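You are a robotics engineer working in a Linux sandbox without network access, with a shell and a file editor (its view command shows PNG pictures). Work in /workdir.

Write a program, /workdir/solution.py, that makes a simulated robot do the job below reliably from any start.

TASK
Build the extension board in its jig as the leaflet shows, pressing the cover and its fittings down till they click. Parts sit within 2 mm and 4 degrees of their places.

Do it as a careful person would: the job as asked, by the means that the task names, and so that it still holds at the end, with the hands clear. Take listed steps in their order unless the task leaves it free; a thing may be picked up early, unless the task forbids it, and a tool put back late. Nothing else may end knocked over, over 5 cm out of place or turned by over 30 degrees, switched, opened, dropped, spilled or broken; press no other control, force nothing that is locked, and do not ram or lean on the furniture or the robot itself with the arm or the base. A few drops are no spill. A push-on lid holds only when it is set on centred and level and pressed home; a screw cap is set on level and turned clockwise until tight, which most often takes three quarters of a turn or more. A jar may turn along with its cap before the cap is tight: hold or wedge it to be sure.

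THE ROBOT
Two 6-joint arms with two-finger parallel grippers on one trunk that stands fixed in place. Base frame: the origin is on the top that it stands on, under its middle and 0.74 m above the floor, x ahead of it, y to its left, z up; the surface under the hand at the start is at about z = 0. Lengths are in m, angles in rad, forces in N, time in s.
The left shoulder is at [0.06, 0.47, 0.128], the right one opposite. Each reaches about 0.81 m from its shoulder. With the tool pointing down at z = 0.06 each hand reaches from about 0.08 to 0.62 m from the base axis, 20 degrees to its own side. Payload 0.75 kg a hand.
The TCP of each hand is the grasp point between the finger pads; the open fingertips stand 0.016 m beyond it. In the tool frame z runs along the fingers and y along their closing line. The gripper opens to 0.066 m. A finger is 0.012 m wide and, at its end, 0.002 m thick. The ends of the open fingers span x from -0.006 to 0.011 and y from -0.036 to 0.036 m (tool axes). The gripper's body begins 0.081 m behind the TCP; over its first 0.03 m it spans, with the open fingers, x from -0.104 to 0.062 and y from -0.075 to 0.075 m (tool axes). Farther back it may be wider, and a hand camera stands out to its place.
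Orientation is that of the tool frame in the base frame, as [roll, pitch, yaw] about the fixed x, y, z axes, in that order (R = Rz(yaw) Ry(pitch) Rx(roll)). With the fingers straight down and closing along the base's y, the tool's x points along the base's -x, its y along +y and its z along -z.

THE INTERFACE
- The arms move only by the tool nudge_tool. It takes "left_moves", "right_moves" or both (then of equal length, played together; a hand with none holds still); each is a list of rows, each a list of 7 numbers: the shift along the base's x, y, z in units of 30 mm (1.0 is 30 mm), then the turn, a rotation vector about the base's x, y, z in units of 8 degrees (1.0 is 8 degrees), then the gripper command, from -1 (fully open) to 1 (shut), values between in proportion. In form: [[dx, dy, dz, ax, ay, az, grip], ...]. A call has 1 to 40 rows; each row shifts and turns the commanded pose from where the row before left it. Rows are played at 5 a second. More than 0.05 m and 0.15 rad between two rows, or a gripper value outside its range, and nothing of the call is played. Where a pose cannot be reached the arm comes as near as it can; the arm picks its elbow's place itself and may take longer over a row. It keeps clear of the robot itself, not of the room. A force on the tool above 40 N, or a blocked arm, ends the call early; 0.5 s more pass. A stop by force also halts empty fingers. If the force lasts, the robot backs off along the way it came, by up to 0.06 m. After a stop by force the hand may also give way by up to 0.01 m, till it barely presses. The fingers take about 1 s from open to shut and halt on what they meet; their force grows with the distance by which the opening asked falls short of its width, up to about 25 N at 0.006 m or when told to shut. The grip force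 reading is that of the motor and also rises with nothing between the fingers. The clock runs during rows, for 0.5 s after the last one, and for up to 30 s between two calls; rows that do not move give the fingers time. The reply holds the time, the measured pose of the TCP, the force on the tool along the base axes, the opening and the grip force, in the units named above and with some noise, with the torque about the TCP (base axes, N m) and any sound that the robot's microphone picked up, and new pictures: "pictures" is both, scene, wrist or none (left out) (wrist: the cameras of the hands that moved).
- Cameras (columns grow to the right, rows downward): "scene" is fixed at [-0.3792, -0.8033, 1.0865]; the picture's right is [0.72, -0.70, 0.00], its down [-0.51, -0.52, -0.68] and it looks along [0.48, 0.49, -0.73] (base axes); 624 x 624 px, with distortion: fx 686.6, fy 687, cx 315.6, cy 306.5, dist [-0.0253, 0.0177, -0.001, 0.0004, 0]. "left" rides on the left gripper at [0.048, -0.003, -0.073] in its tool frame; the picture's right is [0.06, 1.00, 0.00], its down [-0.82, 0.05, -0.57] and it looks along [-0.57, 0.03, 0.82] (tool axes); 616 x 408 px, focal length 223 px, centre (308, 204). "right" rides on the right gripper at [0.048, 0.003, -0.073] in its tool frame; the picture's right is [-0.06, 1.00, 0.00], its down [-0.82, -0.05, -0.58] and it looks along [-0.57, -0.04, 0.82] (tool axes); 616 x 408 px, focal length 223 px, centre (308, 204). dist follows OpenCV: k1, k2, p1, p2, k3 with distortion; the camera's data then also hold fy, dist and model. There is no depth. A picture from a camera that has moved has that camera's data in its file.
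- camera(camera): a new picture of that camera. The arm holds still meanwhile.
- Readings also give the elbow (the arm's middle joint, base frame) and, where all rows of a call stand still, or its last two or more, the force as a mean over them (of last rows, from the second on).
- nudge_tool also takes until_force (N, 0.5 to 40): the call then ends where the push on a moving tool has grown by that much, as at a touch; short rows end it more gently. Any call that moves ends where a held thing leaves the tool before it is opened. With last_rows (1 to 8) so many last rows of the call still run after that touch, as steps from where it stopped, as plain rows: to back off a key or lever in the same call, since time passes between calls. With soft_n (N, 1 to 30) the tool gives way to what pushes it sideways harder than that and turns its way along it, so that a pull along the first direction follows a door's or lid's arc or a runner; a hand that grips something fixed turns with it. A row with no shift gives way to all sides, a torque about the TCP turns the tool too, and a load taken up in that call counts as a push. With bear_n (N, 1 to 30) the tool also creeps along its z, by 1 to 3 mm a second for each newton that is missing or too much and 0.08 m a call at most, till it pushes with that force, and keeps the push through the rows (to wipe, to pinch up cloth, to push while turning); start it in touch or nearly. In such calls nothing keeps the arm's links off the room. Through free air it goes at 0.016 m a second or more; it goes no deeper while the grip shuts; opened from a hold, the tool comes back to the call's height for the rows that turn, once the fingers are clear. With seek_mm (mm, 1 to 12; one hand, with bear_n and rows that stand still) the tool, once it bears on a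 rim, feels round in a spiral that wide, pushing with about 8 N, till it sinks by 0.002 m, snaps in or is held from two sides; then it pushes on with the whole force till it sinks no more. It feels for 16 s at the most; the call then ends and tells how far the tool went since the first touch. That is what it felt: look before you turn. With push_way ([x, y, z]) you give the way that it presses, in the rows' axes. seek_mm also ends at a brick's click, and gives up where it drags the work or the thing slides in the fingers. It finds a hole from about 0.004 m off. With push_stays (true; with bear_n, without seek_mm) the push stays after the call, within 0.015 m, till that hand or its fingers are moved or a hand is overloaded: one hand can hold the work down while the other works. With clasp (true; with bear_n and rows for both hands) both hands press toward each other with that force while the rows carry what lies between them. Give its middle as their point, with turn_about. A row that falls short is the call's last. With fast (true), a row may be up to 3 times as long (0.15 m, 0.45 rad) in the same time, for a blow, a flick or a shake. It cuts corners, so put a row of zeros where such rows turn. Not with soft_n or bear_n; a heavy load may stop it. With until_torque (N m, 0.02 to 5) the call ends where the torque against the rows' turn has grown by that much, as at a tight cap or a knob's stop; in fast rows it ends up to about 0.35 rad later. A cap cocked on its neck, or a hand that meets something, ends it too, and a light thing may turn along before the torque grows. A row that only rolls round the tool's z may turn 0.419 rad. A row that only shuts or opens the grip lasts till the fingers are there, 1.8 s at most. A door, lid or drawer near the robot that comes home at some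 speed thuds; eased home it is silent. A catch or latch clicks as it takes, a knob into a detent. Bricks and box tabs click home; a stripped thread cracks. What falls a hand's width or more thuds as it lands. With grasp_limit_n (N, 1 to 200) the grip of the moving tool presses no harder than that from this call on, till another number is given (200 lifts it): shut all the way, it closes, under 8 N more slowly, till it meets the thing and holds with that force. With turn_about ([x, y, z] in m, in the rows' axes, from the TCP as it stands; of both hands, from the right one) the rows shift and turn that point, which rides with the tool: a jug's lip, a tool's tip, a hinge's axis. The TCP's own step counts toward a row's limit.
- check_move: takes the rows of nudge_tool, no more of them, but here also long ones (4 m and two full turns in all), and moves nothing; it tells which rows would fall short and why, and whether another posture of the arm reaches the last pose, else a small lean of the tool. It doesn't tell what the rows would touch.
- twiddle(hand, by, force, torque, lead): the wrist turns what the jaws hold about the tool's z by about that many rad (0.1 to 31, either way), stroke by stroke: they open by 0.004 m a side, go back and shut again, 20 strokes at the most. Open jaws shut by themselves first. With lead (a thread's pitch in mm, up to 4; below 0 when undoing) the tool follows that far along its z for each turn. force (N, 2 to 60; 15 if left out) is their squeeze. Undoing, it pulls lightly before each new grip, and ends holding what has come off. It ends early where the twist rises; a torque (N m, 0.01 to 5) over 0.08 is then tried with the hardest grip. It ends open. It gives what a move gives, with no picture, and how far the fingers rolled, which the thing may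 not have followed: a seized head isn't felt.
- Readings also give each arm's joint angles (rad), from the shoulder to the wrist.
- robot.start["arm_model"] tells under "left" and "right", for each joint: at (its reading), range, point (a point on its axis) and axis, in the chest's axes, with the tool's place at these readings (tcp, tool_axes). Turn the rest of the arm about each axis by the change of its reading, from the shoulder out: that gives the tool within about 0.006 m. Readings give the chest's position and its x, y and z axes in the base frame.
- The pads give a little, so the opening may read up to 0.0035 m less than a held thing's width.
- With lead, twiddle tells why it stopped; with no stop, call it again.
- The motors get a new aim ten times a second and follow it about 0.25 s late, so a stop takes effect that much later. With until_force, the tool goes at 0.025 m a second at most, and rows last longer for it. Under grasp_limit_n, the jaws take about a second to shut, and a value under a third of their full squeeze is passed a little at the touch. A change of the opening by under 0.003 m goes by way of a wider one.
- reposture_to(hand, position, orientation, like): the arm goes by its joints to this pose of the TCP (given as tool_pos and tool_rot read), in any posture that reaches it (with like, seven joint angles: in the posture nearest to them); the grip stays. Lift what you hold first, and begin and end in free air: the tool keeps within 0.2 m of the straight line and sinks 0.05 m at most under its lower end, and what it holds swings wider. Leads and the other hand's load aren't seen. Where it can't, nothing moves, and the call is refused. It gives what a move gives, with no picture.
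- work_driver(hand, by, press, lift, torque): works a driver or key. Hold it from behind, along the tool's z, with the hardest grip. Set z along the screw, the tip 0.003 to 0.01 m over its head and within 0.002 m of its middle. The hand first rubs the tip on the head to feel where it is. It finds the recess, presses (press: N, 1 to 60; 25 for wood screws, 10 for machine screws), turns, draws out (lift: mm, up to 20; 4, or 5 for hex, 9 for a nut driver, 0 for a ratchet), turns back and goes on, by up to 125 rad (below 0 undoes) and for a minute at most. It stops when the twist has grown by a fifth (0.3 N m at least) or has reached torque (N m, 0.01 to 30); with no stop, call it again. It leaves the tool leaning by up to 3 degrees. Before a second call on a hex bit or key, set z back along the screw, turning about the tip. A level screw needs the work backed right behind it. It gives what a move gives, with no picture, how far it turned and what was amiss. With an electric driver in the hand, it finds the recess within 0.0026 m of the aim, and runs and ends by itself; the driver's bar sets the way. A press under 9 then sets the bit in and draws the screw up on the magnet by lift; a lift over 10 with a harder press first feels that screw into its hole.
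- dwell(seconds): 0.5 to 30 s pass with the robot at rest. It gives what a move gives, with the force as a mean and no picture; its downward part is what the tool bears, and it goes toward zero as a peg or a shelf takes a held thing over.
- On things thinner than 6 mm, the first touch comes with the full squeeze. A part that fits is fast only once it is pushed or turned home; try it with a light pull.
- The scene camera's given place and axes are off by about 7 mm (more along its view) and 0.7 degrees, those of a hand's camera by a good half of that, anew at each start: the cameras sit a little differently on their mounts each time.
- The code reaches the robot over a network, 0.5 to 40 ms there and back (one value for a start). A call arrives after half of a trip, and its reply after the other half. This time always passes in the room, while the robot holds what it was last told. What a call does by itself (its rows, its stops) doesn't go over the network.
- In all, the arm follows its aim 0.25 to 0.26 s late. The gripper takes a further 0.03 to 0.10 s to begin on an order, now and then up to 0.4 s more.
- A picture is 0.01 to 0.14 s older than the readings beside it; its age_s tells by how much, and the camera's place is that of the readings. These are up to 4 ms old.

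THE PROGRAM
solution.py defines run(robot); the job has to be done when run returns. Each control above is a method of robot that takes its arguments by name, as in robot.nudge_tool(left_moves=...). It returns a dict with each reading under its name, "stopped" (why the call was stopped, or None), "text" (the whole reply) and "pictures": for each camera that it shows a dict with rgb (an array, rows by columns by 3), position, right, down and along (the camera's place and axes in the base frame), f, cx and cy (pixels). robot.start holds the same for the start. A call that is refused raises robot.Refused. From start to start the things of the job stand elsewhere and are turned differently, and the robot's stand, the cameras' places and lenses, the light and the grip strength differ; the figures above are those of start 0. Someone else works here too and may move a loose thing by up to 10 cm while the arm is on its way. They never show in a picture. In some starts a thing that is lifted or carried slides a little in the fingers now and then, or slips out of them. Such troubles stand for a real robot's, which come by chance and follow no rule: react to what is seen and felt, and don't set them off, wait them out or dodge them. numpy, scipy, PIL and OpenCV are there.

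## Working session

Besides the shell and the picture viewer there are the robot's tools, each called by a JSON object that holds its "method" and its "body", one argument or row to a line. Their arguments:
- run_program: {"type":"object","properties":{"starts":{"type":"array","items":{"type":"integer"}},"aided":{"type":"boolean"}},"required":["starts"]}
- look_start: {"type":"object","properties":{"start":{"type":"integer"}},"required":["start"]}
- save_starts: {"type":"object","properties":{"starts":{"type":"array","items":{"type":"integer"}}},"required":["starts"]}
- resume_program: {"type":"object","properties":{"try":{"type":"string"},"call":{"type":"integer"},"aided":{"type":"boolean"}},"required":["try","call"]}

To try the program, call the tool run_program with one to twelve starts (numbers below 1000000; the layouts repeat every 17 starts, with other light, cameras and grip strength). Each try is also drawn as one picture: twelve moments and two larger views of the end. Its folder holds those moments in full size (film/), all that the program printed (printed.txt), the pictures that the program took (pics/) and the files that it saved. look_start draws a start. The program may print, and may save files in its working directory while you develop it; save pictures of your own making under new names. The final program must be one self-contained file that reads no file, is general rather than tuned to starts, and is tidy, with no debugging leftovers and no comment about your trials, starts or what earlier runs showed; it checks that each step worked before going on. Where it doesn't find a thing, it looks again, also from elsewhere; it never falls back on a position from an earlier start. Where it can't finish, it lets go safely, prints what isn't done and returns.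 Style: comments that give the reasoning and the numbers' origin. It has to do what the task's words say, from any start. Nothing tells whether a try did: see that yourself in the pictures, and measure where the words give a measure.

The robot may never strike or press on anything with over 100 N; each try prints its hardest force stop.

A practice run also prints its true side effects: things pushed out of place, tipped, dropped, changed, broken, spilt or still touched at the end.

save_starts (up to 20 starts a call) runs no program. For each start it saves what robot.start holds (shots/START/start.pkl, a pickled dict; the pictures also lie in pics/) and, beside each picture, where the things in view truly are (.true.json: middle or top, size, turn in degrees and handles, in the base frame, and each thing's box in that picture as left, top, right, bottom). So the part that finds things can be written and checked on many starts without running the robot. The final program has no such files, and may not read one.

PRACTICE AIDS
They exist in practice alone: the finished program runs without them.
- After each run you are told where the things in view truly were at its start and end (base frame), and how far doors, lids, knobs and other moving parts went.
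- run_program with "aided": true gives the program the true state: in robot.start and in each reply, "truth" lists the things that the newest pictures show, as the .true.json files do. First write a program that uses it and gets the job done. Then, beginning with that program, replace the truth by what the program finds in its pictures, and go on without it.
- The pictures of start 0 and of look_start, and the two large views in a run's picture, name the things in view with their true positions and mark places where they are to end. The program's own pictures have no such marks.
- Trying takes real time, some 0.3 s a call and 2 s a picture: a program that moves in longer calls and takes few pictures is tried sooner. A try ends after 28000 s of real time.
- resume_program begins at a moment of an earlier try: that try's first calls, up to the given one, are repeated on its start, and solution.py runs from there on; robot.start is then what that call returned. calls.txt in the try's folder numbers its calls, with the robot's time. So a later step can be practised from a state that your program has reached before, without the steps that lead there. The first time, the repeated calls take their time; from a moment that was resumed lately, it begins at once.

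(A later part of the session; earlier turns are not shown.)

```bash
cd /workdir && cat src/k_job.py
```

```text
from j_lookout import *
#<
# ---------------------------------------------------------------------------------------------
# The job
# ---------------------------------------------------------------------------------------------

CELLS = np.stack(np.meshgrid(np.arange(-10, 670, 25), np.arange(-725, 740, 25), [10.0]), -1).reshape(-1, 3)
WORKABLE = 40  # a transfer that costs more would come within a millimetre or so of something


class Job:
    def __init__(self, robot):
        self.arms, self.room = [Arm(robot, hand) for hand in ("left", "right")], Room()
        self.lookout, self.active = Lookout(self.arms, self.room), None
        self.unseen = np.ones(len(CELLS))  # how much each cell of the table is worth another look
        self.mishandled = 0                # parts taken but not seated since the last inspection
        self.latest = {}                   # each arm's last picture with nothing in its hand
        self.phase = 'start'  #dev

    # Getting about ---------------------------------------------------------------------------

    def travel(self, arm, goal, picture=False):
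        if self.active not in (None, arm):
            self.park(self.active)
        self.active = arm
        points, skip = hand_points(arm.gap if arm.held else max(arm.gap, arm.opening)), []
        if arm.held:
            thing, in_tool = arm.held
            # It may pivot between the pads on the way, and the end of a long part then hangs low.
            load, skip = carry(in_tool, load_points(thing.kind)) - FINGERTIP, [thing]
            points = np.vstack([points] + [load @ rot(Y * angle * DEG) + FINGERTIP for angle in (-16, 0, 16)])
        arm.follow(plan_way(arm, arm.within_reach(goal), self.room.obstacles(skip), points), picture)

    def park(self, arm):
        """Straight ahead of its own base, an arm is clear of the other one and of the leaflet."""
        self.travel(arm, pose((290, 480 * arm.side, 200), DOWN))
        self.active = None

    def rise(self, arm, height, picture=False):
        arm.move(arm.within_reach(raised(arm.tool, height)), picture=picture)

    # Looking ---------------------------------------------------------------------------------

    def coverage(self, camera, view):
        """How well each cell shows from there, with the gripper in the picture as in `view`."""
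        uv = view.project(carry(inv(camera), CELLS))
        shown = np.mean([view.shows(uv + step) for step in ((0, 25), (0, -25), (25, 0), (-25, 0))], 0)
        return shown ** 2 * command(camera, CELLS) ** 2

    def look(self, arm, target=None):
        view = self.latest[arm] = arm.view()
        self.lookout.observe(view, target)
        self.unseen *= 1 - 0.8 * self.coverage(view.camera, view)
        return view

    def explore(self):
        """Takes the picture that shows most of what has been seen least."""
        self.phase = 'explore'  #dev
        obstacles, options = self.room.obstacles(), []
        self.unseen *= self.room.holds(CELLS)
        # Till the leaflet is found, the hands stay farther back than they started.
        front = 600 if self.room.loose(LEAFLET) else 280
        for arm, waist, radius, yaw in itertools.product(
                self.arms, range(-90, 31, 15), (230, 330, 430), range(0, 360, 45)):
            place = arm.shoulder * [1, 1, 0] + rot(Z * waist * DEG * arm.side) @ [radius, 0, 230]
            T = pose(place, rot(Z * yaw * DEG) @ DOWN)
            if place[0] < front and place[1] * arm.side > 60 and arm.spare(T) > 0.1:
                worth = self.unseen @ self.coverage(T @ arm.mount, self.latest[arm])
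                options.append((worth * (1 if arm is self.active else 0.6), arm, T))
        for _, arm, T in sorted(options, key=lambda option: -option[0]):
            if obstacles.gaps(carry(T, hand_points(WIDEST))).min() > NEAR - 1:
                self.travel(arm, T, picture=True)
                self.look(arm)
                return

    def look_down(self, arm, place, height, yaw):
        """Brings the hand over a place, turned as nearly as can be by `yaw`, and returns its arm."""
        obstacles = self.room.obstacles()
        for turn in sorted(np.arange(-5, 7) * 30 * DEG, key=abs):
            T = pose(np.r_[place[:2], height], rot(Z * (yaw + turn)) @ DOWN) @ pose(-15 * X)
            T = arm.within_reach(T)
            if arm.spare(T) > 0.05 and obstacles.gaps(carry(T, hand_points(WIDEST))).min() > 12:
                self.travel(arm, T, picture=True)
                break
        return arm

    def look_across(self, T, kind, avoid=None):
        """Goes where the camera best shows the height of both ends of a part, and returns that arm.

        With `avoid`, the camera comes to stand at least 80 mm from that place.
        """
        half = (kind.mesh.high - kind.mesh.low) / 2
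        axis = np.eye(3)[half[:2].argmax()]
        ends = carry(T, (kind.mesh.high + kind.mesh.low) / 2 + np.outer([-1, 1], axis * half))
        along, obstacles, options = (ends[1] - ends[0]) / np.linalg.norm(ends[1] - ends[0]), self.room.obstacles(), []
        for arm, yaw, lean, distance in itertools.product(self.arms, range(0, 360, 15), (0, 12, 24, 36), (125, 150, 190, 240)):
            # The part is to show in the upper half of the picture, which the fingers leave free.
            turn = pose(turn=rot(Z * yaw * DEG) @ DOWN @ rot(-Y * lean * DEG))
            tool = pose(ends.mean(0) - carry(turn @ arm.mount, distance * np.array([0, -0.33, 0.94]))) @ turn
            camera, view = tool @ arm.mount, self.latest[arm]
            uv, higher, farther = (view.project(carry(inv(camera), ends + step)) for step in (0, Z, along))
            a, b = higher - uv, farther - uv
            worth = (np.abs(a[:, 0] * b[:, 1] - a[:, 1] * b[:, 0]) / np.linalg.norm(b, axis=1)).min()  # px for each mm
            if ((np.abs(uv - [308, 90]) < [270, 75]).all()
                    and (avoid is None or np.linalg.norm(camera[:3, 3] - avoid) > 80)):
                options.append((worth * (1 if arm is self.active else 0.6), arm, tool))
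        for _, arm, tool in sorted(options, key=lambda option: -option[0]):
            points = carry(tool, hand_points(WIDEST))
            if (arm.spare(tool) > 0.12 and arm.spare(raised(tool, 30)) > 0.05 and points[:, 2].min() > CRUISE - 5
                    and obstacles.gaps(points).min() > NEAR - 3):
                arm.opening = WIDEST
                self.travel(arm, tool, picture=True)
                return arm
        return self.look_down(self.active, T[:3, 3], 140, 0)

    def hunt(self, kind, T):
        """Looks closely for a missing part round a pose, from up to three sides."""
        # It may have been moved by up to 100 mm from there, or have fallen and bounced.
        distance = np.linalg.norm((CELLS - T[:3, 3])[:, :2], axis=1)
        self.unseen = np.maximum(self.unseen, 0.02 + 5 * np.exp(-0.5 * (distance / 80) ** 2))
        arm = min(self.arms, key=lambda arm: np.linalg.norm(arm.shoulder - T[:3, 3]) - 100 * (arm is self.active))
        for height, turn in ((110, QUARTER), (130, 0), (170, -QUARTER)):
            if self.lacking([kind]):
                self.phase = 'hunt'  #dev
                arm.opening = WIDEST
                self.look(self.look_down(arm, T[:3, 3], height + kind.radius / 2, yaw_of(T) + turn))

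    def find(self, kind):
        """The loose parts of a kind. A missing one is sought where it was, in its rack, then all over."""
        if kind in self.lookout.gone:
            self.hunt(kind, self.lookout.gone.pop(kind))
        for rack in self.room.loose(RACKS.get(kind)):
            self.hunt(kind, rack.T)
        for looks in range(25):
            things = sorted(self.room.loose(kind), key=lambda thing: -thing.merit)[:COUNTS[kind]]
            if things and (looks > 8 or not self.lacking([kind])):
                return things
            if looks == 2:
                self.lookout.fallen.add(kind)
            self.explore()
        raise Setback(f"the {kind.name} cannot be found")

    def lacking(self, kinds):
        return [kind for kind in kinds if sum(thing.kind is kind for thing in self.room.things) < COUNTS[kind]]

    def survey(self):
        for arm in self.arms:
            self.lookout.see_fingers(arm)
            self.look(arm)
            for opening in (40, 14):
                arm.grip(opening, picture=True)
                self.lookout.see_fingers(arm)
            self.latest[arm] = arm.view()
        for arm in self.arms:
            self.park(arm)
        for _ in range(20):
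            if not self.lacking([JIG, LEAFLET]):
                break
            self.explore()
        else:
            raise Setback("the jig or the leaflet cannot be found")
        jig = self.lookout.jig
        self.room.things = [thing for thing in self.room.things
                            if not thing.kind.grips or self.room.holds(thing.T[None, :3, 3])]
        for arm in self.arms:
            # Close views of the jig from two sides tie both arms to it.
            self.phase = 'jig'  #dev
            for aside, height, yaw in ((150, 190, 20), (130, 140, 70)):
                T = pose(jig.T[:3, 3] + [-20, aside * arm.side, height], rot(-Z * yaw * DEG * arm.side) @ DOWN)
                self.travel(arm, T, picture=True)
                self.look(arm)
        self.lookout.tied = True
        for _ in range(16):
            if not self.lacking([kind for kind, _ in STEPS]):
                break
            self.explore()

    # Picking up ------------------------------------------------------------------------------

    def plan(self, thing, place, kept=None):
        """A transfer to its place if that can be done; else to a free spot, upright if possible."""
        kind, obstacles, best = thing.kind, self.room.obstacles([thing]), NO_TRANSFER
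        if thing.rest.upright and place is not None:
            seats = [self.lookout.board @ place @ turn for turn in kind.symmetries]
            best = plan_transfer(self.arms, thing, seats, obstacles, kept)
        sides = [rest for rest in rests_of(kind) if rest.sideways and not thing.rest.upright]
        for rests, turns in ((rests_of(kind)[:1], kind.symmetries[:1]), (sides, kind.symmetries)):
            if best.cost > WORKABLE:
                spots = [T @ turn for rest in rests for T in self.room.free_spots(thing, rest) for turn in turns]
                other = plan_transfer(self.arms, thing, spots, obstacles, kept)
                best = other if other.cost < best.cost / 2 else best
        return best

    def on_board(self, thing):
        return self.room.height(thing.T[None, :3, 3], thing.kind)[0] > SHELL_TOP - 2

    def choose(self, kind, place):
        things = self.find(kind)

        def urgency(thing):
            """One that lies on the board is in the way of the others. Else the most awkward goes
            first, while there is most room round its place."""
            if self.on_board(thing):
                return 1000 - np.linalg.norm((thing.T - self.lookout.board @ place)[:3, 3])
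            cost = self.plan(thing, place).cost
            return cost if cost < WORKABLE else -min(cost, 1e9)

        return max(things, key=urgency) if len(things) > 1 else things[0]

    def approach(self, thing, place):
        """Looks at a thing from above, then from close by, planning anew after each picture."""
        kind, plan, view, sent, wary = thing.kind, None, None, None, True
        if thing.doubt is not None or kind is SWITCH:  # a tilt, also the rocker's, shows only from the side
            self.phase = 'side'  #dev
            self.look(self.look_across(thing.T, kind), thing)
        for _ in range(10):
            if thing not in self.room.things:
                raise Setback(f"the {kind.name} is not where it was")
            plan = self.plan(thing, place, plan)
            if plan.cost > (10 * WORKABLE if view else np.finfo(float).max):
                self.lookout.forget(thing)
                raise Setback(f"the {kind.name} cannot be taken where it lies")
            arm, T = plan.arm, plan.tool
            trace('plan', kind.name, arm.hand, plan.cost, plan.opening, thing.T[:3, 3], tw(inv(pose(turn=DOWN)) @ plan.grasp.tool), plan.target[:3, 3])  #dev
            if (T @ arm.mount)[2, 2] > -0.5:  # the camera would look along the table
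                T = pose(carry(T, FINGERTIP), rot(Z * yaw_of(T @ pose(turn=DOWN))) @ DOWN) @ pose(-FINGERTIP)
            obstacles, points = self.room.obstacles(), hand_points(plan.opening)
            close = max((arm.within_reach(raised(T, headroom(thing, T) + height)) for height in range(8, 80, 10)),
                        key=lambda station: min(obstacles.gaps(carry(station, points)).min(), 3))
            # The camera looks back past the fingers, so a long part shows whole only from ahead.
            high = arm.within_reach(raised(close, 42) if kind.radius < 100 else raised(close, 90) @ pose(60 * X))
            if arm.spare(high) < 0 or obstacles.gaps(carry(high, points)).min() < 8:
                high = arm.within_reach(raised(close, 42))
            is_high, is_close = (view and view.arm is arm and (apart(station, sent) < [18, 10 * DEG]).all()
                                 for station in (high, close))
            if is_close and (thing.confirmed[0] is view or not wary):
                return plan
            wary = wary and not is_close  # what the close picture does not confirm is looked at once more
            self.phase = 'close' if is_high else 'hover'  #dev
            arm.opening, sent = plan.opening, close if is_high else high
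            if is_high:
                arm.move(close, picture=True)
            else:
                self.travel(arm, high, picture=True)
            view = self.look(arm, thing)
            if not is_high and thing.confirmed[0] is not view and thing in self.room.things:
                self.lookout.forget(thing)
        raise Setback(f"the pictures disagree about the {kind.name}")

    def pick(self, thing, plan):
        kind, arm, grasp, goal = thing.kind, plan.arm, plan.grasp, plan.tool
        above = headroom(thing, goal)
        self.phase = 'descend'  #dev
        arm.opening = plan.opening
        if apart(arm.tool, goal)[1] > 12 * DEG:
            self.travel(arm, raised(goal, above + 25))
        arm.home_in(raised(goal, above + 4), 1, FINGERTIP)
        if arm.lower((arm.tool - goal)[2, 3], 8) > 3.5:
            raise Setback(f"the fingers do not get down beside the {kind.name}")
        arm.grip(0)
        trace('grasp', arm.gap, tw(inv(goal) @ arm.tool), truth_of(thing, arm.reply))  #dev
        if abs(arm.gap + 1 - grasp.width) > 2.5:  # the pads give by about 1 mm
            self.lookout.fallen.add(kind)
            raise Setback(f"the {kind.name} is not between the fingers")
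        # The pads centre the part and lay it flat between them; the rest of the miss remains.
        tips = pose(FINGERTIP)
        miss = to_twist(inv(arm.tool @ tips) @ goal @ tips) * [1, 0, 1, 0, 1, 0]
        arm.held, arm.width = (thing, tips @ from_twist(miss) @ inv(grasp.tool @ tips)), arm.gap
        arm.anchor, thing.sighting, thing.distance = inv(arm.mount) @ arm.held[1], None, np.inf
        self.phase = 'lift'  #dev
        self.rise(arm, 35, picture=True)
        self.lookout.see_in_hand(arm)

    # Putting down ----------------------------------------------------------------------------

    def let_go(self, arm):
        self.phase = 'open'  #dev
        obstacles = self.room.obstacles(arm.held[:1] if arm.held else ())
        arm.opening, arm.held = arm.gap, None
        arm.grip(obstacles.opening(arm.tool, round(arm.gap + 1))[1])

    def set_down(self, arm, target=None):
        """Puts the held part on the table, at `target` or at a free spot, to be taken afresh."""
        self.phase = 'aside'  #dev
        thing, in_tool = arm.held
        obstacles = self.room.obstacles([thing])
        if target is None:
            spots = self.room.free_spots(thing, thing.rest)
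            costs = [strain(arm, T @ inv(in_tool)) + obstacles.crowding(carry(T @ inv(in_tool), hand_points(arm.gap + 8)))
                     + np.linalg.norm((T - thing.T)[:2, 3]) / 200 for T in spots]
            if min(costs, default=np.inf) == np.inf:
                raise Setback(f"there is no free spot for the {thing.kind.name}")
            target = spots[np.argmin(costs)]
        self.travel(arm, raised(target, 30) @ inv(in_tool), picture=True)
        self.lookout.see_in_hand(arm)
        goal = target @ inv(arm.held[1])
        arm.home_in(raised(goal, 7), 2.5)
        arm.lower((arm.tool - goal)[2, 3] + 0.5)
        self.let_go(arm)
        thing.rest, turn = max(itertools.product(rests_of(thing.kind), thing.kind.symmetries),
                               key=lambda pair: pair[0].T[2, :3] @ (target @ pair[1])[2, :3])
        x, y, _, yaw = thing.rest.place(thing.T @ turn)
        thing.T, thing.doubt, thing.lead = flat(x, y, 0, yaw) @ thing.rest.T, None, 0
        thing.distance = 300
        self.lookout.fallen.add(thing.kind)
        self.rise(arm, headroom(thing, arm.tool) + 25)

    def insert(self, arm, place):
        """Lowers the held part into its place, to just short of its catch if it has one."""
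        thing, lookout = arm.held[0], self.lookout
        kind = thing.kind

        def over(height):
            return lookout.board @ raised(place, height) @ inv(arm.held[1])

        def offset():
            return (inv(lookout.board @ place) @ thing.T)[:3, 3]

        def inside():
            return latched(arm.heard) or offset()[2] < kind.proud and np.hypot(*offset()[:2]) < 4

        def take_aim(pushed=False):
            lookout.see_in_hand(arm, pushed)
            lookout.register(arm.view())

        self.phase = 'carry'  #dev
        self.travel(arm, over(kind.depth + 25), picture=True)
        take_aim()
        for attempt in range(3):
            self.phase = 'near'  #dev
            arm.move(over(kind.depth + 11), picture=True)
            take_aim(pushed=attempt > 0)
            self.phase = 'insert'  #dev
            arm.home_in(over(kind.depth + 3.5), 0.35, arm.held[1][:3, 3])
            trace('over', tw(inv(lookout.board @ place) @ thing.T))  #dev
            arm.lower(offset()[2] - 2.5 * kind.clicks)
            trace('in', tw(inv(lookout.board @ place) @ thing.T), arm.heard.split(), truth_of(thing, arm.reply))  #dev
            if not inside():
                arm.seek()
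                trace('in', tw(inv(lookout.board @ place) @ thing.T), arm.heard.split(), truth_of(thing, arm.reply))  #dev
            if inside():
                return
            trace('EV blocked', kind.name)  #dev
            self.rise(arm, 22)
        raise Setback(f"the {kind.name} does not go in")

    def press(self, arm, thing, turn):
        """Presses on a part with the shut fingers, ever harder, till it is heard to snap in."""
        self.phase = 'press'  #dev
        top = carry(thing.T, [-16 * (thing.kind is COVER), 0, thing.kind.top])  # a bar between two windows
        touch = pose(top, turn) @ pose(-FINGERTIP)
        if np.linalg.norm((touch - arm.tool)[:3, 3]) > 70 or arm is not self.active:
            self.travel(arm, raised(touch, 25))
        arm.grip(0)
        arm.home_in(raised(touch, 9), 1)
        arm.lower((arm.tool - touch)[2, 3] - 2)
        aim = arm.aim
        for force in (3, 7, 11, 16, 0, 7, 16, 22):
            arm.play([arm.pushed(aim, force)], 2)
            trace('press', force, carry(inv(thing.T) @ arm.tool, FINGERTIP) - [0, 0, thing.kind.top], arm.heard.split())  #dev
            if latched(arm.heard):
                break
        arm.play([aim], 1)
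        arm.move(arm.within_reach(raised(touch, 35)))

    def verify(self, arm, thing):
        """Whether a part lies in its place. If it has no click to prove that, it is seen from the side."""
        self.phase = 'verify'  #dev
        if thing.kind.clicks and self.lookout.in_place(arm.view(), thing):
            return True
        view = self.look_across(thing.T, thing.kind).view()
        return (self.lookout.in_place(view, thing)
                or self.lookout.in_place(self.look_across(thing.T, thing.kind, view.camera[:3, 3]).view(), thing))

    def seat(self, arm, thing, place):
        """Leaves a part in its place, checks that it lies there, and presses it home."""
        kind = thing.kind
        self.let_go(arm)
        thing.seat, thing.T, left = place, self.lookout.board @ place, arm.tool
        try:
            self.phase = 'verify'  #dev
            self.rise(arm, headroom(thing, left) + 15, picture=kind.clicks)
            if not latched(arm.heard) and not self.verify(arm, thing):
                raise Setback(f"the {kind.name} does not lie in its place")
            if kind.clicks and not latched(arm.heard):
                self.press(arm, thing, left[:3, :3])
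                if not latched(arm.heard):
                    raise Setback(f"the {kind.name} does not click")
        except Setback:
            self.lookout.unseat(thing)
            raise

    def inspect(self):
        """Strips and terminal block only lie in the shell, so a knock may have moved any of them."""
        for thing in self.room.built():
            if thing.kind is not SHELL and not self.verify(self.active, thing):
                self.lookout.unseat(thing)
                raise Setback(f"the {thing.kind.name} has come out of its place")
        self.mishandled = 0

    # The steps -------------------------------------------------------------------------------

    def pending(self):
        """The steps whose places are still empty."""
        return [(kind, place) for kind, place in STEPS if not any(
            thing.kind is kind and apart(thing.seat, place)[0] < 1 for thing in self.room.built())]

    def build_in(self):
        """Does the first step that is still to be done."""
        kind, place = self.pending()[0]
        self.kind = kind.name  #dev
        thing = self.choose(kind, place)
        uncovered = not any(other.kind is COVER for other in self.room.built())
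        if uncovered and (kind is COVER or self.mishandled) and not self.on_board(thing):
            self.inspect()
        # A cover that has failed to go on is put aside, to show what is under it.
        plan = self.approach(thing, None if kind is COVER and self.on_board(thing) else place)
        self.mishandled += 1
        self.pick(thing, plan)
        arm, seat = plan.arm, inv(self.lookout.board) @ plan.target
        if np.linalg.norm((seat - place)[:3, 3]) > 10:
            self.set_down(arm, plan.target)
            raise Setback(f"the {kind.name} had to be put down and taken another way")
        place, arm.heard = turned_like(kind, place, seat), ""
        try:
            self.insert(arm, place)
        except Setback:
            # One that slips out just over its place may have dropped into it.
            if arm.holds() or np.linalg.norm((thing.T - self.lookout.board @ place)[:2, 3]) > 5:
                raise
        self.seat(arm, thing, place)
        self.mishandled -= 1
        if not self.room.loose(kind) or COUNTS[kind] == 1:
            self.lookout.fallen.discard(kind)
        if sum(other.kind is kind for other in self.room.built()) == COUNTS[kind]:
            self.room.things = [other for other in self.room.things if other not in self.room.loose(kind)]

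    def recover(self):
        """Empties the hand, gets it clear and looks at what has become of the part."""
        self.phase = 'recover'  #dev
        arm = self.active
        if arm is None:
            return
        if arm.holds():
            self.rise(arm, 25)
            return self.set_down(arm)
        thing = arm.held and arm.held[0]
        if arm.opening == 0:
            self.let_go(arm)
        self.rise(arm, max(75 - arm.tool[2, 3], 15))
        if thing:
            self.lookout.forget(thing)
            self.lookout.fallen.add(thing.kind)
        else:
            self.look(arm)

    def attempt(self, step, tries):
        """Tries a step, recovering from each setback. Returns the last one if it never succeeds."""
        trouble = None
        for arm in self.arms:
            arm.mishaps.clear()
        tries = min(tries, 10)  #dev
        for _ in range(tries):
            trace('==', self.kind, self.arms[0].reply['time'])  #dev
            try:
                if trouble:
                    self.recover()
                return step()
            except (Setback, self.arms[0].robot.Refused) as setback:
                trace('EV setback', self.kind, self.phase, setback)  #dev
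                trouble = setback
                if self.active:
                    self.active.mishaps.append(self.active.tool)
        return trouble

    def stand_clear(self):
        if self.active and self.active.held:
            self.recover()
        if self.active:
            self.park(self.active)

    def run(self):
        trouble = self.attempt(self.survey, 3)
        for _ in range(len(STEPS) + 6):  # a few may have to be done again
            if self.pending() and not trouble:
                self.kind = self.pending()[0][0].name  #dev
                trouble = self.attempt(self.build_in, 14)
        self.kind = 'end'  #dev
        self.attempt(self.stand_clear, 3)
        if self.pending():
            print(f"Stopped because {trouble or 'parts keep coming out'}.",
                  "Not built in:", ", ".join(kind.name for kind, _ in self.pending()))


def headroom(thing, tool):
    """How far the fingertips have to rise from a tool pose to be over a thing's top."""
    top = carry(thing.T, thing.kind.mesh.corners)[:, 2].max()
    return top - carry(tool, FINGERTIP)[2] + 5 * np.sin(tilt_of(tool))


def latched(heard):
    """A catch snaps as it takes, and pops if it lets go again."""
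    return heard.rfind("snap") > heard.rfind("pop")


def run(robot):
    return devrun(robot, Job)  #dev
    Job(robot).run()
from dev import devrun  #dev
```

```bash
cd /workdir && cat rp.py dev.py build.py; ls runs | tail -15; ls runs/041_start160 2>/dev/null || true
```

```text
"""rp.py OUT RUN...: fresh discovery in every free-handed view, labelled by the truth"""
import sys,pickle; from rv import *
import j_lookout as J
from j_lookout import *
NAMES={k.name:k for k in SOUGHT}
def setup(L,v,loose=False):
    note=L[min(v.i+1,len(L)-1)][3]; room=Room(); arms=[v.arm,v.arm]; lo=Lookout(arms,room)
    lo.calibrate=lambda *a:None; lo.register=lambda v:None; lo.put_down=lambda t:setattr(t,'T',v.camera@t.sighting[2]); lo.calibration.covariance=np.diag(np.r_[np.tile(np.r_[[.002]*6,.5,.5,.5,[.002]*3,.3,.001,.001],2),.5,.5,.002]**2)
    for n,T,seat in note[2]:
        k=NAMES[n]
        if seat is not None or not k.grips or loose:
            t=Thing(rests_of(k)[0],T); t.seat=seat; t.distance=50; room.things.append(t)
            if k is JIG: lo.jig=t; lo.tied=True
    return lo
def one(L,v,rows,run):
    lo=setup(L,v)
    if not lo.tied: return
    got=[]; J.trace=lambda *e:got.append(e); LOG.clear()
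    s=lo.observe(v); tr=[(k,T) for k,T in truth(v.reply.get('truth') or []) if k.grips]
    for e in got:
        if e[0] in('fit','reject') and NAMES[e[1]].grips:
            k=NAMES[e[1]]; true=any(kk is k and np.linalg.norm((T[:3,3]-e[7])[:2])<16 for kk,T in tr)
            rows.append((run,v.i,e[0],e[1],true,*e[3:7],np.linalg.norm(e[7]-v.camera[:3,3]),e[7]))
    for k,T in tr:
        if any(t.kind is k and np.linalg.norm((t.T-T)[:2,3])<16 for t in lo.room.things) or T[2,3]>8: continue
        rest=rests_of(k)[0]; pl=rest.place(T)[None]; sh=s.pixels(rest,pl)[1].mean(); c=command(v.camera,pl,rest.radius)[0]
        if sh>(.9 if k.radius<60 else .7) and c>.5: rows.append((run,v.i,'missed',k.name,True,sh,c,0,0,np.linalg.norm(T[:3,3]-v.camera[:3,3]),T[:3,3]))
if __name__=='__main__':
    rows=[]
    for run in sys.argv[2:]:
        L=dev.load(run); n=0
        for v in views(run):
            if v.note and v.note[1] in('explore','hover','close','side','recover','jig') and v.reply.get('truth') and v.i>12 and n<45: n+=1; one(L,v,rows,run)
    pickle.dump(rows,open(sys.argv[1],'wb'))
"""Development helpers: logging proxy."""
import pickle, time, copy, numpy as np
class Logged:
    def __init__(s,robot):
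        s._r=robot; s.Refused=robot.Refused; s.start=robot.start; s.log=[('start',{},s._slim(robot.start),None)]; s.note=None
    def _slim(s,r):
        r=dict(r)
        if r.get('pictures'):
            import cv2
            r['pictures']={c:{**{a:b for a,b in p.items() if a!='rgb'},'png':cv2.imencode('.png',np.ascontiguousarray(p['rgb']))[1]} for c,p in r['pictures'].items()}
        return r
    def __getattr__(s,n):
        def f(**k):
            try: r=s._drop(k) if n=='nudge_tool' and s._due(k) else getattr(s._r,n)(**k)
            except s.Refused as e:
                s.log.append((n,k,{'refused':str(e)},None)); raise
            s.log.append((n,copy.deepcopy(k),s._slim(r),copy.deepcopy(s.note() if callable(s.note) else s.note))); return r
        return f
    def _due(s,k):
        job=s.__dict__.get('job')
        if not job or job.phase!='carry' or not job.active.held or job.active.hand+'_moves' not in k: return False
        step=13-len(job.pending())
        if step not in s.drops: return False
        s.drops.remove(step); return True
    def _drop(s,k):
        """test of the recovery: the fingers open somewhere on the way"""
        key=s.job.active.hand+'_moves'; rows=k[key]; n=int(s.rng.integers(1,len(rows)+1))
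        g=max(1-2*(s.job.active.gap+12)/66,-1)
        s._r.nudge_tool(**{key:rows[:n]},pictures='none'); s._r.nudge_tool(**{key:[[0]*6+[g]]*4},pictures='none')
        r=dict(s._r.nudge_tool(**{key:[[0]*6+[1]]*6},pictures='none')); r['stopped']=f'dropped for test in row {n} of {len(rows)}'
        return r
    def save(s): pickle.dump(s.log,open('log.pkl','wb'))
def load(run):
    import cv2
    L=pickle.load(open(f'/workdir/runs/{run}/log.pkl','rb'))
    class P(dict):
        def __missing__(s,k):
            if k=='rgb': return cv2.imdecode(s['png'],1)
            raise KeyError(k)
    for n,k,r,_ in L:
        if r.get('pictures'): r['pictures']={c:P(p) for c,p in r['pictures'].items()}
    return L
TRACE=[None,None]
def fmt(a):
    if isinstance(a,(float,np.floating)): return '%.2f'%a
    if isinstance(a,np.ndarray): return '['+' '.join('%.1f'%x for x in a.ravel())+']'
    if isinstance(a,(tuple,list)): return '('+' '.join(fmt(x) for x in a)+')'
    return str(a)
def trace(*a):
    if TRACE[0]: print(len(TRACE[1].log)-1,*[fmt(x) for x in a],file=TRACE[0],flush=True)
def tw(T):
    from scipy.spatial.transform import Rotation
    return np.r_[T[:3,3],Rotation.from_matrix(T[:3,:3]).as_rotvec(degrees=True)]
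def devrun(robot,Job):
    import traceback
    robot=Logged(robot); TRACE[:]=open('trace.txt','w'),robot; t0=time.process_time()
    try:
        s=Job(robot); s.kind='survey'
        import os
        if os.path.exists('/workdir/inject.txt'):
            count,*steps=map(int,open('/workdir/inject.txt').read().split())
            robot.rng=np.random.default_rng(int(robot.start['pictures']['left']['rgb'].sum())); robot.job=s
            robot.drops=list(robot.rng.choice(steps,count,replace=False))
        robot.note=lambda:(s.kind,s.phase,[(x.kind.name,x.T.copy(),x.seat) for x in s.room.things],[(a.offsets,a.mount,a.held and a.held[1],a.stand) for a in s.arms])
        s.run()
    except BaseException: trace('EV crash',traceback.format_exc()); print('crash')
    finally: trace('end',time.process_time()-t0); robot.save()
NAMES={'shell':'white lower shell','red strip':'red contact strip','green strip':'green contact strip','black strip':'black contact strip','cover':'blue cover','socket':'socket insert','switch':'switch module'}
def truth_of(thing,reply):
    """truth minus belief of a thing: centre (base axes), yaw, true tilt"""
    k=thing.kind; c=thing.T[:3,:3]@((k.mesh.low+k.mesh.high)/2)+thing.T[:3,3]
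    ts=[t for t in reply.get('truth') or () if t['name']==NAMES.get(k.name,k.name)]
    if not ts: return None
    t=min(ts,key=lambda t:np.linalg.norm(1000*np.array(t['centre'])-c)); T=thing.T
    per=360/k.turns; y=(t['yaw']-np.degrees(np.arctan2(T[1,0]-T[0,1],T[0,0]+T[1,1]))+per/2)%per-per/2
    return np.r_[1000*np.array(t['centre'])-c,y*(k.turns<3),t['tilt'],np.degrees(np.arccos(min(T[2,2],1)))]
import glob,sys
out=[]
for i,f in enumerate(sorted(glob.glob('/workdir/src/[a-z]_*.py'))):
    s=open(f).read(); out.append((s.split('#<\n',1)[1] if i else s).strip('\n'))
s='\n\n\n'.join(out)+'\n'
if len(sys.argv)>1 and sys.argv[1]=='dev': s="import sys; sys.path.insert(0,'/workdir')\n"+s
else: s=''.join(l for l in s.splitlines(True) if not l.rstrip().endswith('#dev'))
compile(s,'solution.py','exec'); open('/workdir/solution.py','w').write(s); print(len(s.splitlines()),'lines')
038_start143
038_start153
038_start75
039_start75
040_start75
041_start122
041_start123
041_start124
041_start125
041_start127
041_start128
041_start129
041_start130
041_start131
041_start160
calls.txt
film
film.png
log.pkl
pics
printed.txt
solution.py
trace.txt
```

```bash
cd /workdir && cat src/f_arm.py src/i_search.py
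```

```text
from e_kinematics import *
#<
# ---------------------------------------------------------------------------------------------
# One arm. Its joints are springs with friction, so each is aimed beyond its goal by its sag and by
# what friction holds back. Rows only shift the robot's aim, so `aim` is an estimate of it, which
# every miss corrects.
# ---------------------------------------------------------------------------------------------

DESCENT = np.array([1, 1, 1, 0, -1, 1])                 # the way each joint turns in a fine approach
STIFFNESS = np.array([43, 265, 227, 78, 37, 10]) * 1e3  # N mm per rad
WIDEST = 66                                             # mm between the open fingers


class Setback(Exception):
    """A step did not go as planned; the job recovers and tries that step again."""


def sag(q):
    """How far the weight of upper arm, forearm and hand turns the joints from their aim."""
    upper, fore, hand = np.sin(np.cumsum(q[[1, 2, 4]]) + [0.2, 0, 0])
    return np.array([0, 17 * upper + 9 * fore + 4 * hand, 12 * fore, 0, 5 * hand, 0]) / 1000


def aim_for(q, ways):
    """The aim that brings the joints to q, turning these ways. Friction grows with the load."""
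    friction = np.array([4, 3, 5, 2, 1.5, 6]) / 1000 + np.abs(sag(q)) * [0, 0.45, 0.25, 0, 0, 0]
    return q - sag(q) + ways * friction


def finger_body(gap):
    return [(mesh, pose(Y * side * gap / 2)) for side, mesh in FINGERS.items()]


def carriage_corners(gap, side):
    """The bracket that joins a finger to the gripper's rail, in the tool's frame."""
    outline = ((17, -38), (25.5, -47), (29, -56), (22, -66), (-24, -66), (-19, -38))
    return np.array([[x, side * (gap / 2 + y), z] for x, z in outline for y in (4.5, 35)])


class Arm:
    def __init__(self, robot, hand):
        self.robot, self.hand = robot, hand
        self.side = 1 if hand == "left" else -1
        self.shoulder = np.array([60.0, 470 * self.side, 128])
        self.offsets = np.zeros(6)  # the true angles less the read ones
        self.stand = np.eye(4)      # how the whole arm is tilted and raised over the table
        self.ways = np.zeros(6)     # the way in which each joint has turned last
        self.adrift = False         # whether the robot has changed its aim by itself
        self.opening, self.heard = WIDEST, ""
        self.held, self.width = None, 0  # (thing, its pose in the tool), and the gap that it leaves
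        self.anchor = None               # its pose in the camera as it was taken, or after a slide
        self.mishaps = []                # the tool's poses at the setbacks of the present step
        self.read(robot.start)
        self.aim = self.q - sag(self.q)
        picture = robot.start["pictures"][hand]
        axes = Rotation.from_matrix(np.transpose([picture[name] for name in ("right", "down", "along")]))
        self.mount = inv(self.tool) @ pose(1000 * np.array(picture["position"]), axes.as_matrix())

    def read(self, reply):
        turn = Rotation.from_euler("xyz", reply[self.hand + "_tool_rot"]).as_matrix()
        # The joint angles are read in coarse steps; the tool's pose gives them more finely.
        self.q = inverse(self.shoulder, pose(1000 * np.array(reply[self.hand + "_tool_pos"]), turn))
        self.gap = 1000 * reply[self.hand + "_finger_gap"]
        self.reply = reply

    def tool_at(self, q, screws=None):
        return self.stand @ forward(self.shoulder, q + self.offsets, screws)

    @property
    def tool(self):
        return self.tool_at(self.q)

    def carry_along(self):
        if self.held:
            thing, in_tool = self.held
            thing.T = self.tool @ in_tool

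    def joints(self, T):
        """The readings at which the tool truly has this pose, with the wrist's roll wrapped."""
        return wrap(inverse(self.shoulder, inv(self.stand) @ T) - self.offsets)

    def spare(self, T):
        """The least angle by which a joint could still turn at this pose; negative out of reach."""
        q = self.joints(T)
        return min((q - LOWEST).min(), (HIGHEST - q).min())

    def within_reach(self, T, reach=592):
        """The pose, drawn level toward the shoulder if the wrist would be farther than `reach`."""
        wrist = T[:3, 3] - HAND * T[:3, 2] - self.shoulder
        share = np.sqrt(max(reach ** 2 - wrist[2] ** 2, 1)) / np.hypot(*wrist[:2])
        return pose(wrist * [1, 1, 0] * min(share - 1, 0)) @ T

    def holds(self):
        """Whether the thing that was taken is still between the fingers."""
        return self.held is not None and abs(self.gap - self.width) < 4

    def nudge(self, rows, picture=False, **options):
        """Plays rows of [shift, turn] in the robot's units and tells why they were stopped, if so."""
        grip = float(np.clip(1 - 2 * self.opening / WIDEST, -1, 1))
        self.read(self.robot.nudge_tool(**{self.hand + "_moves": [[*row, grip] for row in rows]},
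                                        pictures="wrist" if picture else "none", **options))
        self.carry_along()
        self.heard += " " + (self.reply.get("heard") or "")
        self.adrift |= "out of reach" in self.reply["text"]  # the next row starts from where it got to
        return self.reply["stopped"]

    def play(self, aims, rest=0, picture=False):
        """Plays one row for each aim and `rest` still ones."""
        rows, before = [], forward(self.shoulder, self.aim)
        for aim in list(aims) + [aims[-1] if len(aims) else self.aim] * rest:
            self.aim, after = aim, forward(self.shoulder, aim)
            shift, turn = (after - before)[:3, 3], rotvec(after[:3, :3] @ before[:3, :3].T)
            count = 1 + int(max(np.linalg.norm(shift) / 48, np.linalg.norm(turn) / 0.145))  # a row's limits
            rows += [np.r_[shift / 30 / count, turn / (8 * DEG) / count].tolist()] * count
            before = after
        for first in range(0, len(rows), 40):
            why = self.nudge(rows[first:first + 40], picture and first + 40 >= len(rows))
            if why:
                # The robot now aims at where it was stopped, and the arm settles round that.
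                self.nudge([[0] * 6] * 4)
                self.aim, self.ways, self.adrift = self.q - sag(self.q), np.zeros(6), True
                raise Setback(f"the {self.hand} arm was {why}")
            if self.held and not self.holds():
                self.adrift = True
                raise Setback(f"the {self.hand} hand has lost its load")

    def learn(self, wanted, share):
        """Friction explains a miss of 0.02 rad at most; more than that is a touch."""
        self.aim = self.aim - share * np.clip(wrap(wanted - self.q), -0.02, 0.02)

    def follow(self, path, picture=False):
        """Moves through free air along joint angles, a row for each. It ends 2 mm or so off."""
        aims = []
        for before, q in zip([self.q, *path], path):
            self.ways = np.where(np.abs(q - before) > 0.002, np.sign(q - before), self.ways)
            aims.append(aim_for(q, self.ways))
        self.play(aims, 1 + picture, picture)
        if self.adrift or np.abs(wrap(path[-1] - self.q)).max() > 0.08:
            trace('EV adrift', 1000 * wrap(path[-1] - self.q))  #dev
            self.aim, self.adrift = aim_for(self.q, self.ways), False
        else:
            self.learn(path[-1], 0.3)

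    def line(self, goal, step):
        """Joint angles along the straight way to a pose, `step` mm or 4 degrees apart."""
        start = self.tool
        shift, turn = (goal - start)[:3, 3], rotvec(goal[:3, :3] @ start[:3, :3].T)
        count = int(max(np.linalg.norm(shift) / step, np.linalg.norm(turn) / (4 * DEG))) + 1
        path = [self.joints(pose(start[:3, 3] + share * shift, rot(share * turn) @ start[:3, :3]))
                for share in np.arange(1, count + 1) / count]
        return np.unwrap([self.q] + path, axis=0)[1:]

    def move(self, goal, step=10, picture=False):
        self.follow(self.line(goal, step), picture)

    def home_in(self, goal, tolerance, point=FINGERTIP):
        """Brings `point` of the tool to within `tolerance` mm of the upright line through its place.

        Small corrections are lost in the friction, but a whole approach repeats to 1 mm or better.
        So the aim backs off upward and sideways till every joint has turned round, and comes again.
        """
        q, self.ways = self.joints(goal), DESCENT
        end = forward(self.shoulder, aim_for(q, DESCENT))
        back = 20 * Z + 0.016 * np.cross(end[:3, 3] - self.shoulder, Z)
        excess = []
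        for tries in range(9):
            self.play([inverse(self.shoulder, self.within_reach(pose(share * back) @ end, 603))
                       for share in (1, 1, 0.65, 0.38, 0.18, 0.06, 0)], 1)
            self.learn(q, max(0.7 - 0.15 * tries, 0.4))  # later misses are mostly scatter
            miss = carry(goal, point) - carry(self.tool, point)
            turn = np.linalg.norm(rotvec(goal[:3, :3] @ self.tool[:3, :3].T) * [0.5, 0.5, 1])
            trace('home', miss, turn / DEG)  #dev
            if max(np.hypot(*miss[:2]), abs(miss[2]) - 2, turn / (0.7 * DEG)) < tolerance + 0.07 * tries:
                break
            excess.append(-miss[2])
            if tries > 1 and min(excess[-3:]) > max(2.5, excess[-3] - 2.5):  # too high, and getting no lower
                self.adrift = True
                raise Setback(f"something is in the way of the {self.hand} hand")

    def lower(self, depth, lead=6):
        """Goes straight down by `depth` mm and tells how many are left if something stops it.

        The aim leads by `lead` mm at most, and presses with a little under 1 N for each.
        """
        top, start, asked, went = self.tool[2, 3], forward(self.shoulder, self.aim), 0, 0
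        while depth - went > 0.4 and asked - went < lead - 1.5:
            step = min(depth - went + 0.2, lead - (asked - went))
            sunk = asked + np.linspace(0, step, int(step / 1.5) + 2)[1:]
            self.play([inverse(self.shoulder, pose(-Z * s) @ start) for s in sunk], 1)
            asked, went = asked + step, top - self.tool[2, 3]
        return depth - went

    def seek(self):
        """Has the robot feel round for the hole under the held part and push the part down it."""
        why = self.nudge([[0] * 6] * 2, bear_n=5, seek_mm=4, push_way=[0, 0, -1])
        trace('EV seek', why and why[24:60], self.reply.get(f'the {self.hand} tool went since the first touch'))  #dev
        # The search can end with 10 N of side load, under which the hand would spring aside as it opens.
        # A stop at a light touch takes that load off.
        self.nudge([[0, 0, -0.08, 0, 0, 0]] * 6, until_force=2)
        trace('EV eased', self.reply['stopped'] and 'stop', self.reply[self.hand + '_contact_force'])  #dev
        self.aim, self.ways, self.adrift = self.q - sag(self.q), np.zeros(6), True

    def pushed(self, aim, force):
        """An aim changed so that the joints' springs add a force straight down at the fingertips."""
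        screws = []
        tip = carry(self.tool_at(self.q, screws), FINGERTIP)
        return aim + np.array(screws) @ np.r_[-Z, np.cross(tip, -Z)] * force / STIFFNESS

    def grip(self, opening, picture=False):
        """The fingers take a second for their whole way and may start late; a row lasts 0.2 s."""
        rows = 2 + int(5 * abs(opening - self.opening) / WIDEST)
        self.opening = opening
        self.play([], rows, picture)

    def view(self, fingers=False):
        """A picture from here, less what the gripper hides (but for `fingers`, its blades)."""
        if self.hand not in (self.reply.get("pictures") or ()):
            self.play([], 1, picture=True)
        view = View(self.reply["pictures"][self.hand], self.tool @ self.mount)
        view.arm, view.q = self, self.q
        mask = np.zeros(view.hidden.shape, np.uint8)
        hulls = [carriage_corners(self.gap, side) for side in FINGERS]
        if not fingers:
            hulls += [carry(place, mesh.corners) for mesh, place in finger_body(self.gap)]
        for corners in hulls:
            uv = np.clip(view.project(carry(inv(self.mount), corners)), -3000, 3000)
            cv2.fillConvexPoly(mask, cv2.convexHull(uv.round().astype(np.int32)), 1)
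        view.hidden = cv2.dilate(mask, np.ones((5, 5), np.uint8)) > 0
        return view
from h_room import *
#<
# ---------------------------------------------------------------------------------------------
# Finding things. A pose is judged by probes: points on the thing's top, which should show its
# colours where nothing known explains them, and points round it, which should show what is known.
# ---------------------------------------------------------------------------------------------

def likeness(pixels, colour, ceiling=np.inf, slack=0.07, darkest=0.5, brightest=1.7):
    """1 for pixels that have this colour in some light; 0.6 where the hue is `slack` rad off.

    A channel that is at the `ceiling` may be brighter in truth, and so says nothing about the light.
    """
    free = colour * (pixels < ceiling)
    scale = np.clip(((pixels * free).sum(-1) + brightest) / ((colour * free).sum(-1) + 1), darkest, brightest)
    miss = ((pixels - np.minimum(scale[..., None] * colour, ceiling)) ** 2).sum(-1)
    return np.exp(-0.5 * miss / (16 + slack ** 2 * (pixels ** 2).sum(-1)))


def command(camera, places, radius=0):
    """How well a camera makes out things at these places: 0 too far or too slanting, 1 well."""
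    way = camera[:3, 3] - places[:, :3]
    distance = np.linalg.norm(way, axis=1)
    return np.clip(np.minimum((560 + radius / 2 - distance) / 160, (way[:, 2] / distance - 0.45) / 0.3), 0, 1)


class Rest:
    """One way for a thing to lie on a level surface: `T` is its pose over the point (0, 0, 0)."""

    def __init__(self, kind, turn):
        corners = kind.mesh.corners @ turn.T
        low, high = corners.min(0), corners.max(0)
        self.kind, self.upright, self.sideways = kind, turn[2, 2] > 0.9, abs(turn[2, 2]) < 0.1
        # A fallen part lies square unless it rests on a rocker, a tab or the edge of a flange.
        self.square = self.upright or not (kind in (SWITCH, *STRIPS.values()) or kind is SOCKET and self.sideways)
        self.T = pose(-np.r_[(low + high)[:2] / 2, low[2]], turn)
        half, self.top = (high - low)[:2] / 2, (high - low)[2]
        self.radius = np.linalg.norm(half)
        pitch = np.clip(self.radius / 100, 0.25, 0.7)  # about 200 pixels to its length
        eye = View.from_above(pitch)
        grid = np.stack(np.meshgrid(*[np.arange(-h, h) for h in half / pitch + 2]), -1)
        colour, depth, owner = eye.cast([(kind.mesh, inv(eye.camera) @ self.T)], grid.reshape(-1, 2))
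        self.palette, label = np.unique(colour.round(), axis=0, return_inverse=True)
        label = label.reshape(grid.shape[:2])
        inner = ndimage.distance_transform_edt(ndimage.morphological_gradient(label, 2) == 0) * pitch
        # Probes keep off the blurred borders, and small patches of colour get more than their share.
        height = np.where(owner == 0, eye.camera[2, 3] - depth, np.inf)
        weight = (np.minimum(inner + pitch / 2, 3).ravel() ** 2 * np.exp(np.minimum(height, 25) / 20)
                  * (height < 85) * (likeness(colour, TABLE, slack=0.02, darkest=0.3) < 0.9))
        weight /= np.sqrt(np.bincount(label.ravel(), weight) + 1e-9)[label.ravel()]
        chosen = np.searchsorted(np.cumsum(weight), (np.arange(PROBES) + 0.5) / PROBES * weight.sum())
        self.probes = carry(eye.camera, eye.rays(grid.reshape(-1, 2)[chosen]) * depth[chosen, None])
        self.labels = label.ravel()[chosen]
        # Each place round it is probed at its foot's height and at its top's: one of them is in sight.
        outline = oblong(*(2 * half + 8), 0, radius=min(half.min(), 6) + 3)
        run = np.r_[0, np.cumsum(np.linalg.norm(outline - np.roll(outline, -1, 0), axis=1))]
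        ring = np.transpose([np.interp(np.arange(RING) / RING * run[-1], run, np.r_[c, c[0]]) for c in outline.T])
        self.points = np.vstack([self.probes, ring, ring + Z * min(self.top, 30)])

    def place(self, T):
        """(x, y, z, yaw) of the spot that the thing lies on at pose T."""
        spot = T @ inv(self.T)
        return np.r_[spot[:3, 3], yaw_of(spot)]


PROBES, RING = 80, 24


@functools.cache
def rests_of(kind):
    """Upright first, then the ways in which a part may have fallen. Long ones don't stand on end."""
    turns = [0 * X]
    if kind.grips:
        turns += [X * QUARTER, X * np.pi]
    if kind.grips and kind.turns != ROUND:
        turns += [-X * QUARTER] + [Y * QUARTER, -Y * QUARTER] * int(kind.radius < 50)
    return [Rest(kind, rot(turn)) for turn in turns]


class Search:
    """Looks for things in one picture. `plain` is how well the known explains each pixel."""

    def __init__(self, view, room):
        self.view, self.room, self.scene = view, room, []
        self.random = np.random.default_rng(0)
        self.blind = view.hidden.copy()
        self.plain = likeness(view.rgb, np.float32(TABLE), view.ceiling, 0.033, 0.42)
        self.plain *= (view.rgb >= view.ceiling).sum(2) < 2  # those may as well belong to a white part
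        v, u = np.nonzero((self.plain < 0.7) & ~self.blind)
        eye, feet = view.camera[:3, 3], view.ground(np.c_[u, v], 0)
        for x, y, radius, height in room.fixtures():
            # The point of each ray, below the fixture's top, that comes nearest to its axis.
            way, off = eye[:2] - feet[:, :2], [x, y] - feet[:, :2]
            share = np.clip((way * off).sum(1) / (way * way).sum(1), 0, min(height / eye[2], 1))
            self.blind[v, u] |= np.hypot(*(off - share[:, None] * way).T) < radius + 5
        # The robot's outline is known only roughly, so whatever dark adjoins it is left out too.
        self.blind |= ndimage.binary_dilation(self.blind, iterations=12, mask=(view.rgb.max(2) < 75) & (self.plain < 0.7))
        self.spots, self.matches = np.nonzero((self.plain < 0.7) & ~self.blind), {}
        # Floor and walls lie outside the hull of the table's colour.
        table = cv2.findNonZero(cv2.erode(np.uint8((self.plain > 0.7) & ~self.blind), np.ones((7, 7))))
        self.table = np.zeros(self.blind.shape, np.uint8)
        if table is not None:
            cv2.fillConvexPoly(self.table, cv2.convexHull(table), 1)

    def match(self, colour):
        if tuple(colour) not in self.matches:
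            self.matches[tuple(colour)] = likeness(self.view.rgb[self.spots], colour, self.view.ceiling)
        return self.matches[tuple(colour)]

    def explain(self, items):
        """Takes in meshes with their poses in the camera, so that only what is new stands out."""
        view, (height, width) = self.view, self.blind.shape
        self.scene = self.scene + items
        grid = np.stack(np.meshgrid(np.arange(0, width, 2), np.arange(0, height, 2)), -1) + 0.5
        corners = view.project(np.vstack([carry(T, mesh.corners) for mesh, T in items]))
        inside = ((grid > corners.min(0) - 2) & (grid < corners.max(0) + 2)).all(-1)
        if not inside.any():
            return
        colour, owner = np.tile(np.float32(TABLE), inside.shape + (1,)), np.full(inside.shape, -1)
        colour[inside], _, owner[inside] = view.cast(items, grid[inside])
        near = cv2.resize(cv2.dilate(np.uint8(owner >= 0), np.ones((5, 5))), (width, height)) > 0
        if items[0][0] is LEAFLET.mesh:  # its drawings of the parts must not be taken for them
            self.blind |= near
            return
        tinted = colour.copy()
        for index in range(len(items)):  # the light and the exposure tint each thing a little
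            own = (owner == index) & ~self.blind[::2, ::2]
            if own.sum() > 200:
                gain = np.median(view.rgb[::2, ::2][own] / colour[own], axis=0) + 0.01
                tinted[owner == index] *= np.clip(gain / gain.mean(), 0.85, 1.15) * np.clip(gain.mean(), 0.7, 1.4)
        colour, tinted = (cv2.resize(image, (width, height)) for image in (colour, tinted))
        v, u = (index[near[self.spots]] for index in self.spots)
        for image, dv, du in ((colour, 0, 0), *((tinted, *step) for step in ((0, 0), (2, 0), (-2, 0), (0, 2), (0, -2)))):
            drawn = image[np.clip(v + dv, 0, height - 1), np.clip(u + du, 0, width - 1)]
            self.plain[v, u] = np.maximum(self.plain[v, u], likeness(view.rgb[v, u], drawn, view.ceiling, 0.06, 0.3, 1.6))
        self.plain[v, u] = np.maximum(self.plain[v, u], view.rgb[v, u].max(1) < 35)  # deep shadow

    def pixels(self, rest, places):
        """For each place (x, y, z, yaw), the rest's points as flat pixel indices, and which show."""
        view, (x, y, z) = self.view, np.float32(rest.points.T)
        place = np.float32(places).T[..., None]
        c, s = np.cos(place[3]), np.sin(place[3])
        world = (place[0] + c * x - s * y, place[1] + s * x + c * y, place[2] + z)
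        right, down, along = (row[3] + sum(a * b for a, b in zip(row, world))
                              for row in np.float32(inv(view.camera)[:3]))
        scale = np.float32(view.f) / np.maximum(along, 1)
        u, v = (np.int32(a * scale + np.float32(middle + 0.5)) for a, middle in zip((right, down), view.centre))
        shown = (u > 0) & (u < view.size[0]) & (v > 0) & (v < view.size[1])
        index = (v * view.size[0] + u) * shown
        return index, shown & ~self.blind.ravel()[index]

    def judge(self, rest, gains, places):
        """Each place's score, at most 1, and the share of its points that are in sight."""
        index, shown = self.pixels(rest, places)
        gain = (gains[rest.labels, index[:, :PROBES]] * shown[:, :PROBES]).sum(1)
        round_it = np.where(shown, self.plain.ravel()[index], -1)[:, PROBES:].reshape(-1, 2, RING).max(1)
        clutter = np.where(round_it < 0, 0, 1 - round_it).sum(1)
        top, ring = shown[:, :PROBES].mean(1), (round_it >= 0).mean(1)
        if rest.kind is LEAFLET:  # it hides what is round it
            clutter, ring = 0, top
        return (gain / PROBES / (top + 0.1) - 0.8 * clutter / RING / (ring + 0.1)) * 1.1, np.minimum(top, ring)

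    def locate(self, rest, least_share, near=None, within=8, tried=(), any_turn=False):
        """The best place, anywhere or `within` so many mm of a pose: (score, share in sight, pose)."""
        plain, random = self.plain[self.spots], self.random
        gains = np.tile(-0.6 * self.plain, (len(rest.palette), 1, 1))
        places = [np.zeros((0, 4))]
        for label in np.unique(rest.labels):
            gain = 0.25 + 0.75 * self.match(rest.palette[label]) - plain
            gains[label][self.spots] = np.maximum(gain, -0.6)
            # Guesses put a probe on a pixel of its colour, at any turn.
            v, u = (index[(gain > 0.6) & ~self.blind[self.spots]] for index in self.spots)
            feet = self.view.ground(np.c_[u, v], 0)
            fitting = (self.table[v, u] > 0) & self.room.holds(feet) & (command(self.view.camera, feet) > 0)
            if near is None and fitting.sum() > 5:
                probes = np.repeat(rest.probes[rest.labels == label], min(10 + fitting.sum() // 4, 25), 0)
                pick = random.choice(np.flatnonzero(fitting), len(probes))
                uv, yaw = np.c_[u[pick], v[pick]], random.uniform(-np.pi, np.pi, len(probes))
                if rest.kind is LEAFLET:  # it faces the robot
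                    yaw = yaw / 6 - QUARTER
                floor = self.room.height(self.view.ground(uv, probes[:, 2:]), rest.kind)
                spot = self.view.ground(uv, (probes[:, 2] + floor)[:, None])
                spot = spot[:, 0] + 1j * spot[:, 1] - (probes[:, 0] + 1j * probes[:, 1]) * np.exp(1j * yaw)
                places.append(np.c_[spot.real, spot.imag, floor, yaw])
        if near is not None:
            places.append(rest.place(near) + random.normal(size=(400, 4)) * random.uniform(0, 1, (400, 1))
                          * [within, within, 0, 0.1])
            places[-1][:, 3] += any_turn * random.uniform(-np.pi, np.pi, 400)
        places, gains = np.vstack(places), gains.reshape(len(gains), -1)
        # The best guesses breed, in ever finer steps. Unrelated ones are kept so as not to get stuck.
        for size in (0.12 * rest.radius + 2, 0.06 * rest.radius + 1.5, 0.02 * rest.radius + 1, 1, 0):
            places = places[self.room.holds(places) & (command(self.view.camera, places, rest.radius) > 0)]
            for T in tried:
                places = places[np.linalg.norm(places - rest.place(T), axis=1) > 25]
            places[:, 2] = self.room.height(places, rest.kind)
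            if not len(places):
                return 0, 0, None
            score, share = self.judge(rest, gains, places)
            # Where a picture leaves the place open, as along a half-seen part, the expected one wins.
            astray = 0 if near is None else np.linalg.norm((places - rest.place(near))[:, :2], axis=1) / within
            order = np.argsort(2 * np.maximum(least_share + 0.05 - share, 0) + 0.04 * astray - 0.2 * share - score)
            if not size or score[order[0]] < 0.05:
                break
            cells = np.round(places[order] / [3 * size, 3 * size, np.inf, 3 * size / rest.radius])
            places = places[order[np.sort(np.unique(cells[:200], axis=0, return_index=True)[1])[:12]]]
            # Copies turned end for end about the topmost probes keep a tab in place.
            pivot = rest.probes[rest.probes[:, 2] > rest.probes[:, 2].max() - 1, :2].mean(0) @ [1, 1j]
            shift = 2 * pivot * np.exp(1j * places[:3, 3])
            places = np.vstack([places, places[:3] + np.c_[shift.real, shift.imag, 0 * shift.real, np.pi + 0 * shift.real]])
            steps = random.normal(size=(360, 4)) * [size, size, 0, size / rest.radius]
            places = np.vstack([places, np.tile(places, (360, 1))[:360] + steps * random.uniform(0.2, 1, (360, 1))])
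        return score[order[0]], share[order[0]], flat(*places[order[0]]) @ rest.T
```

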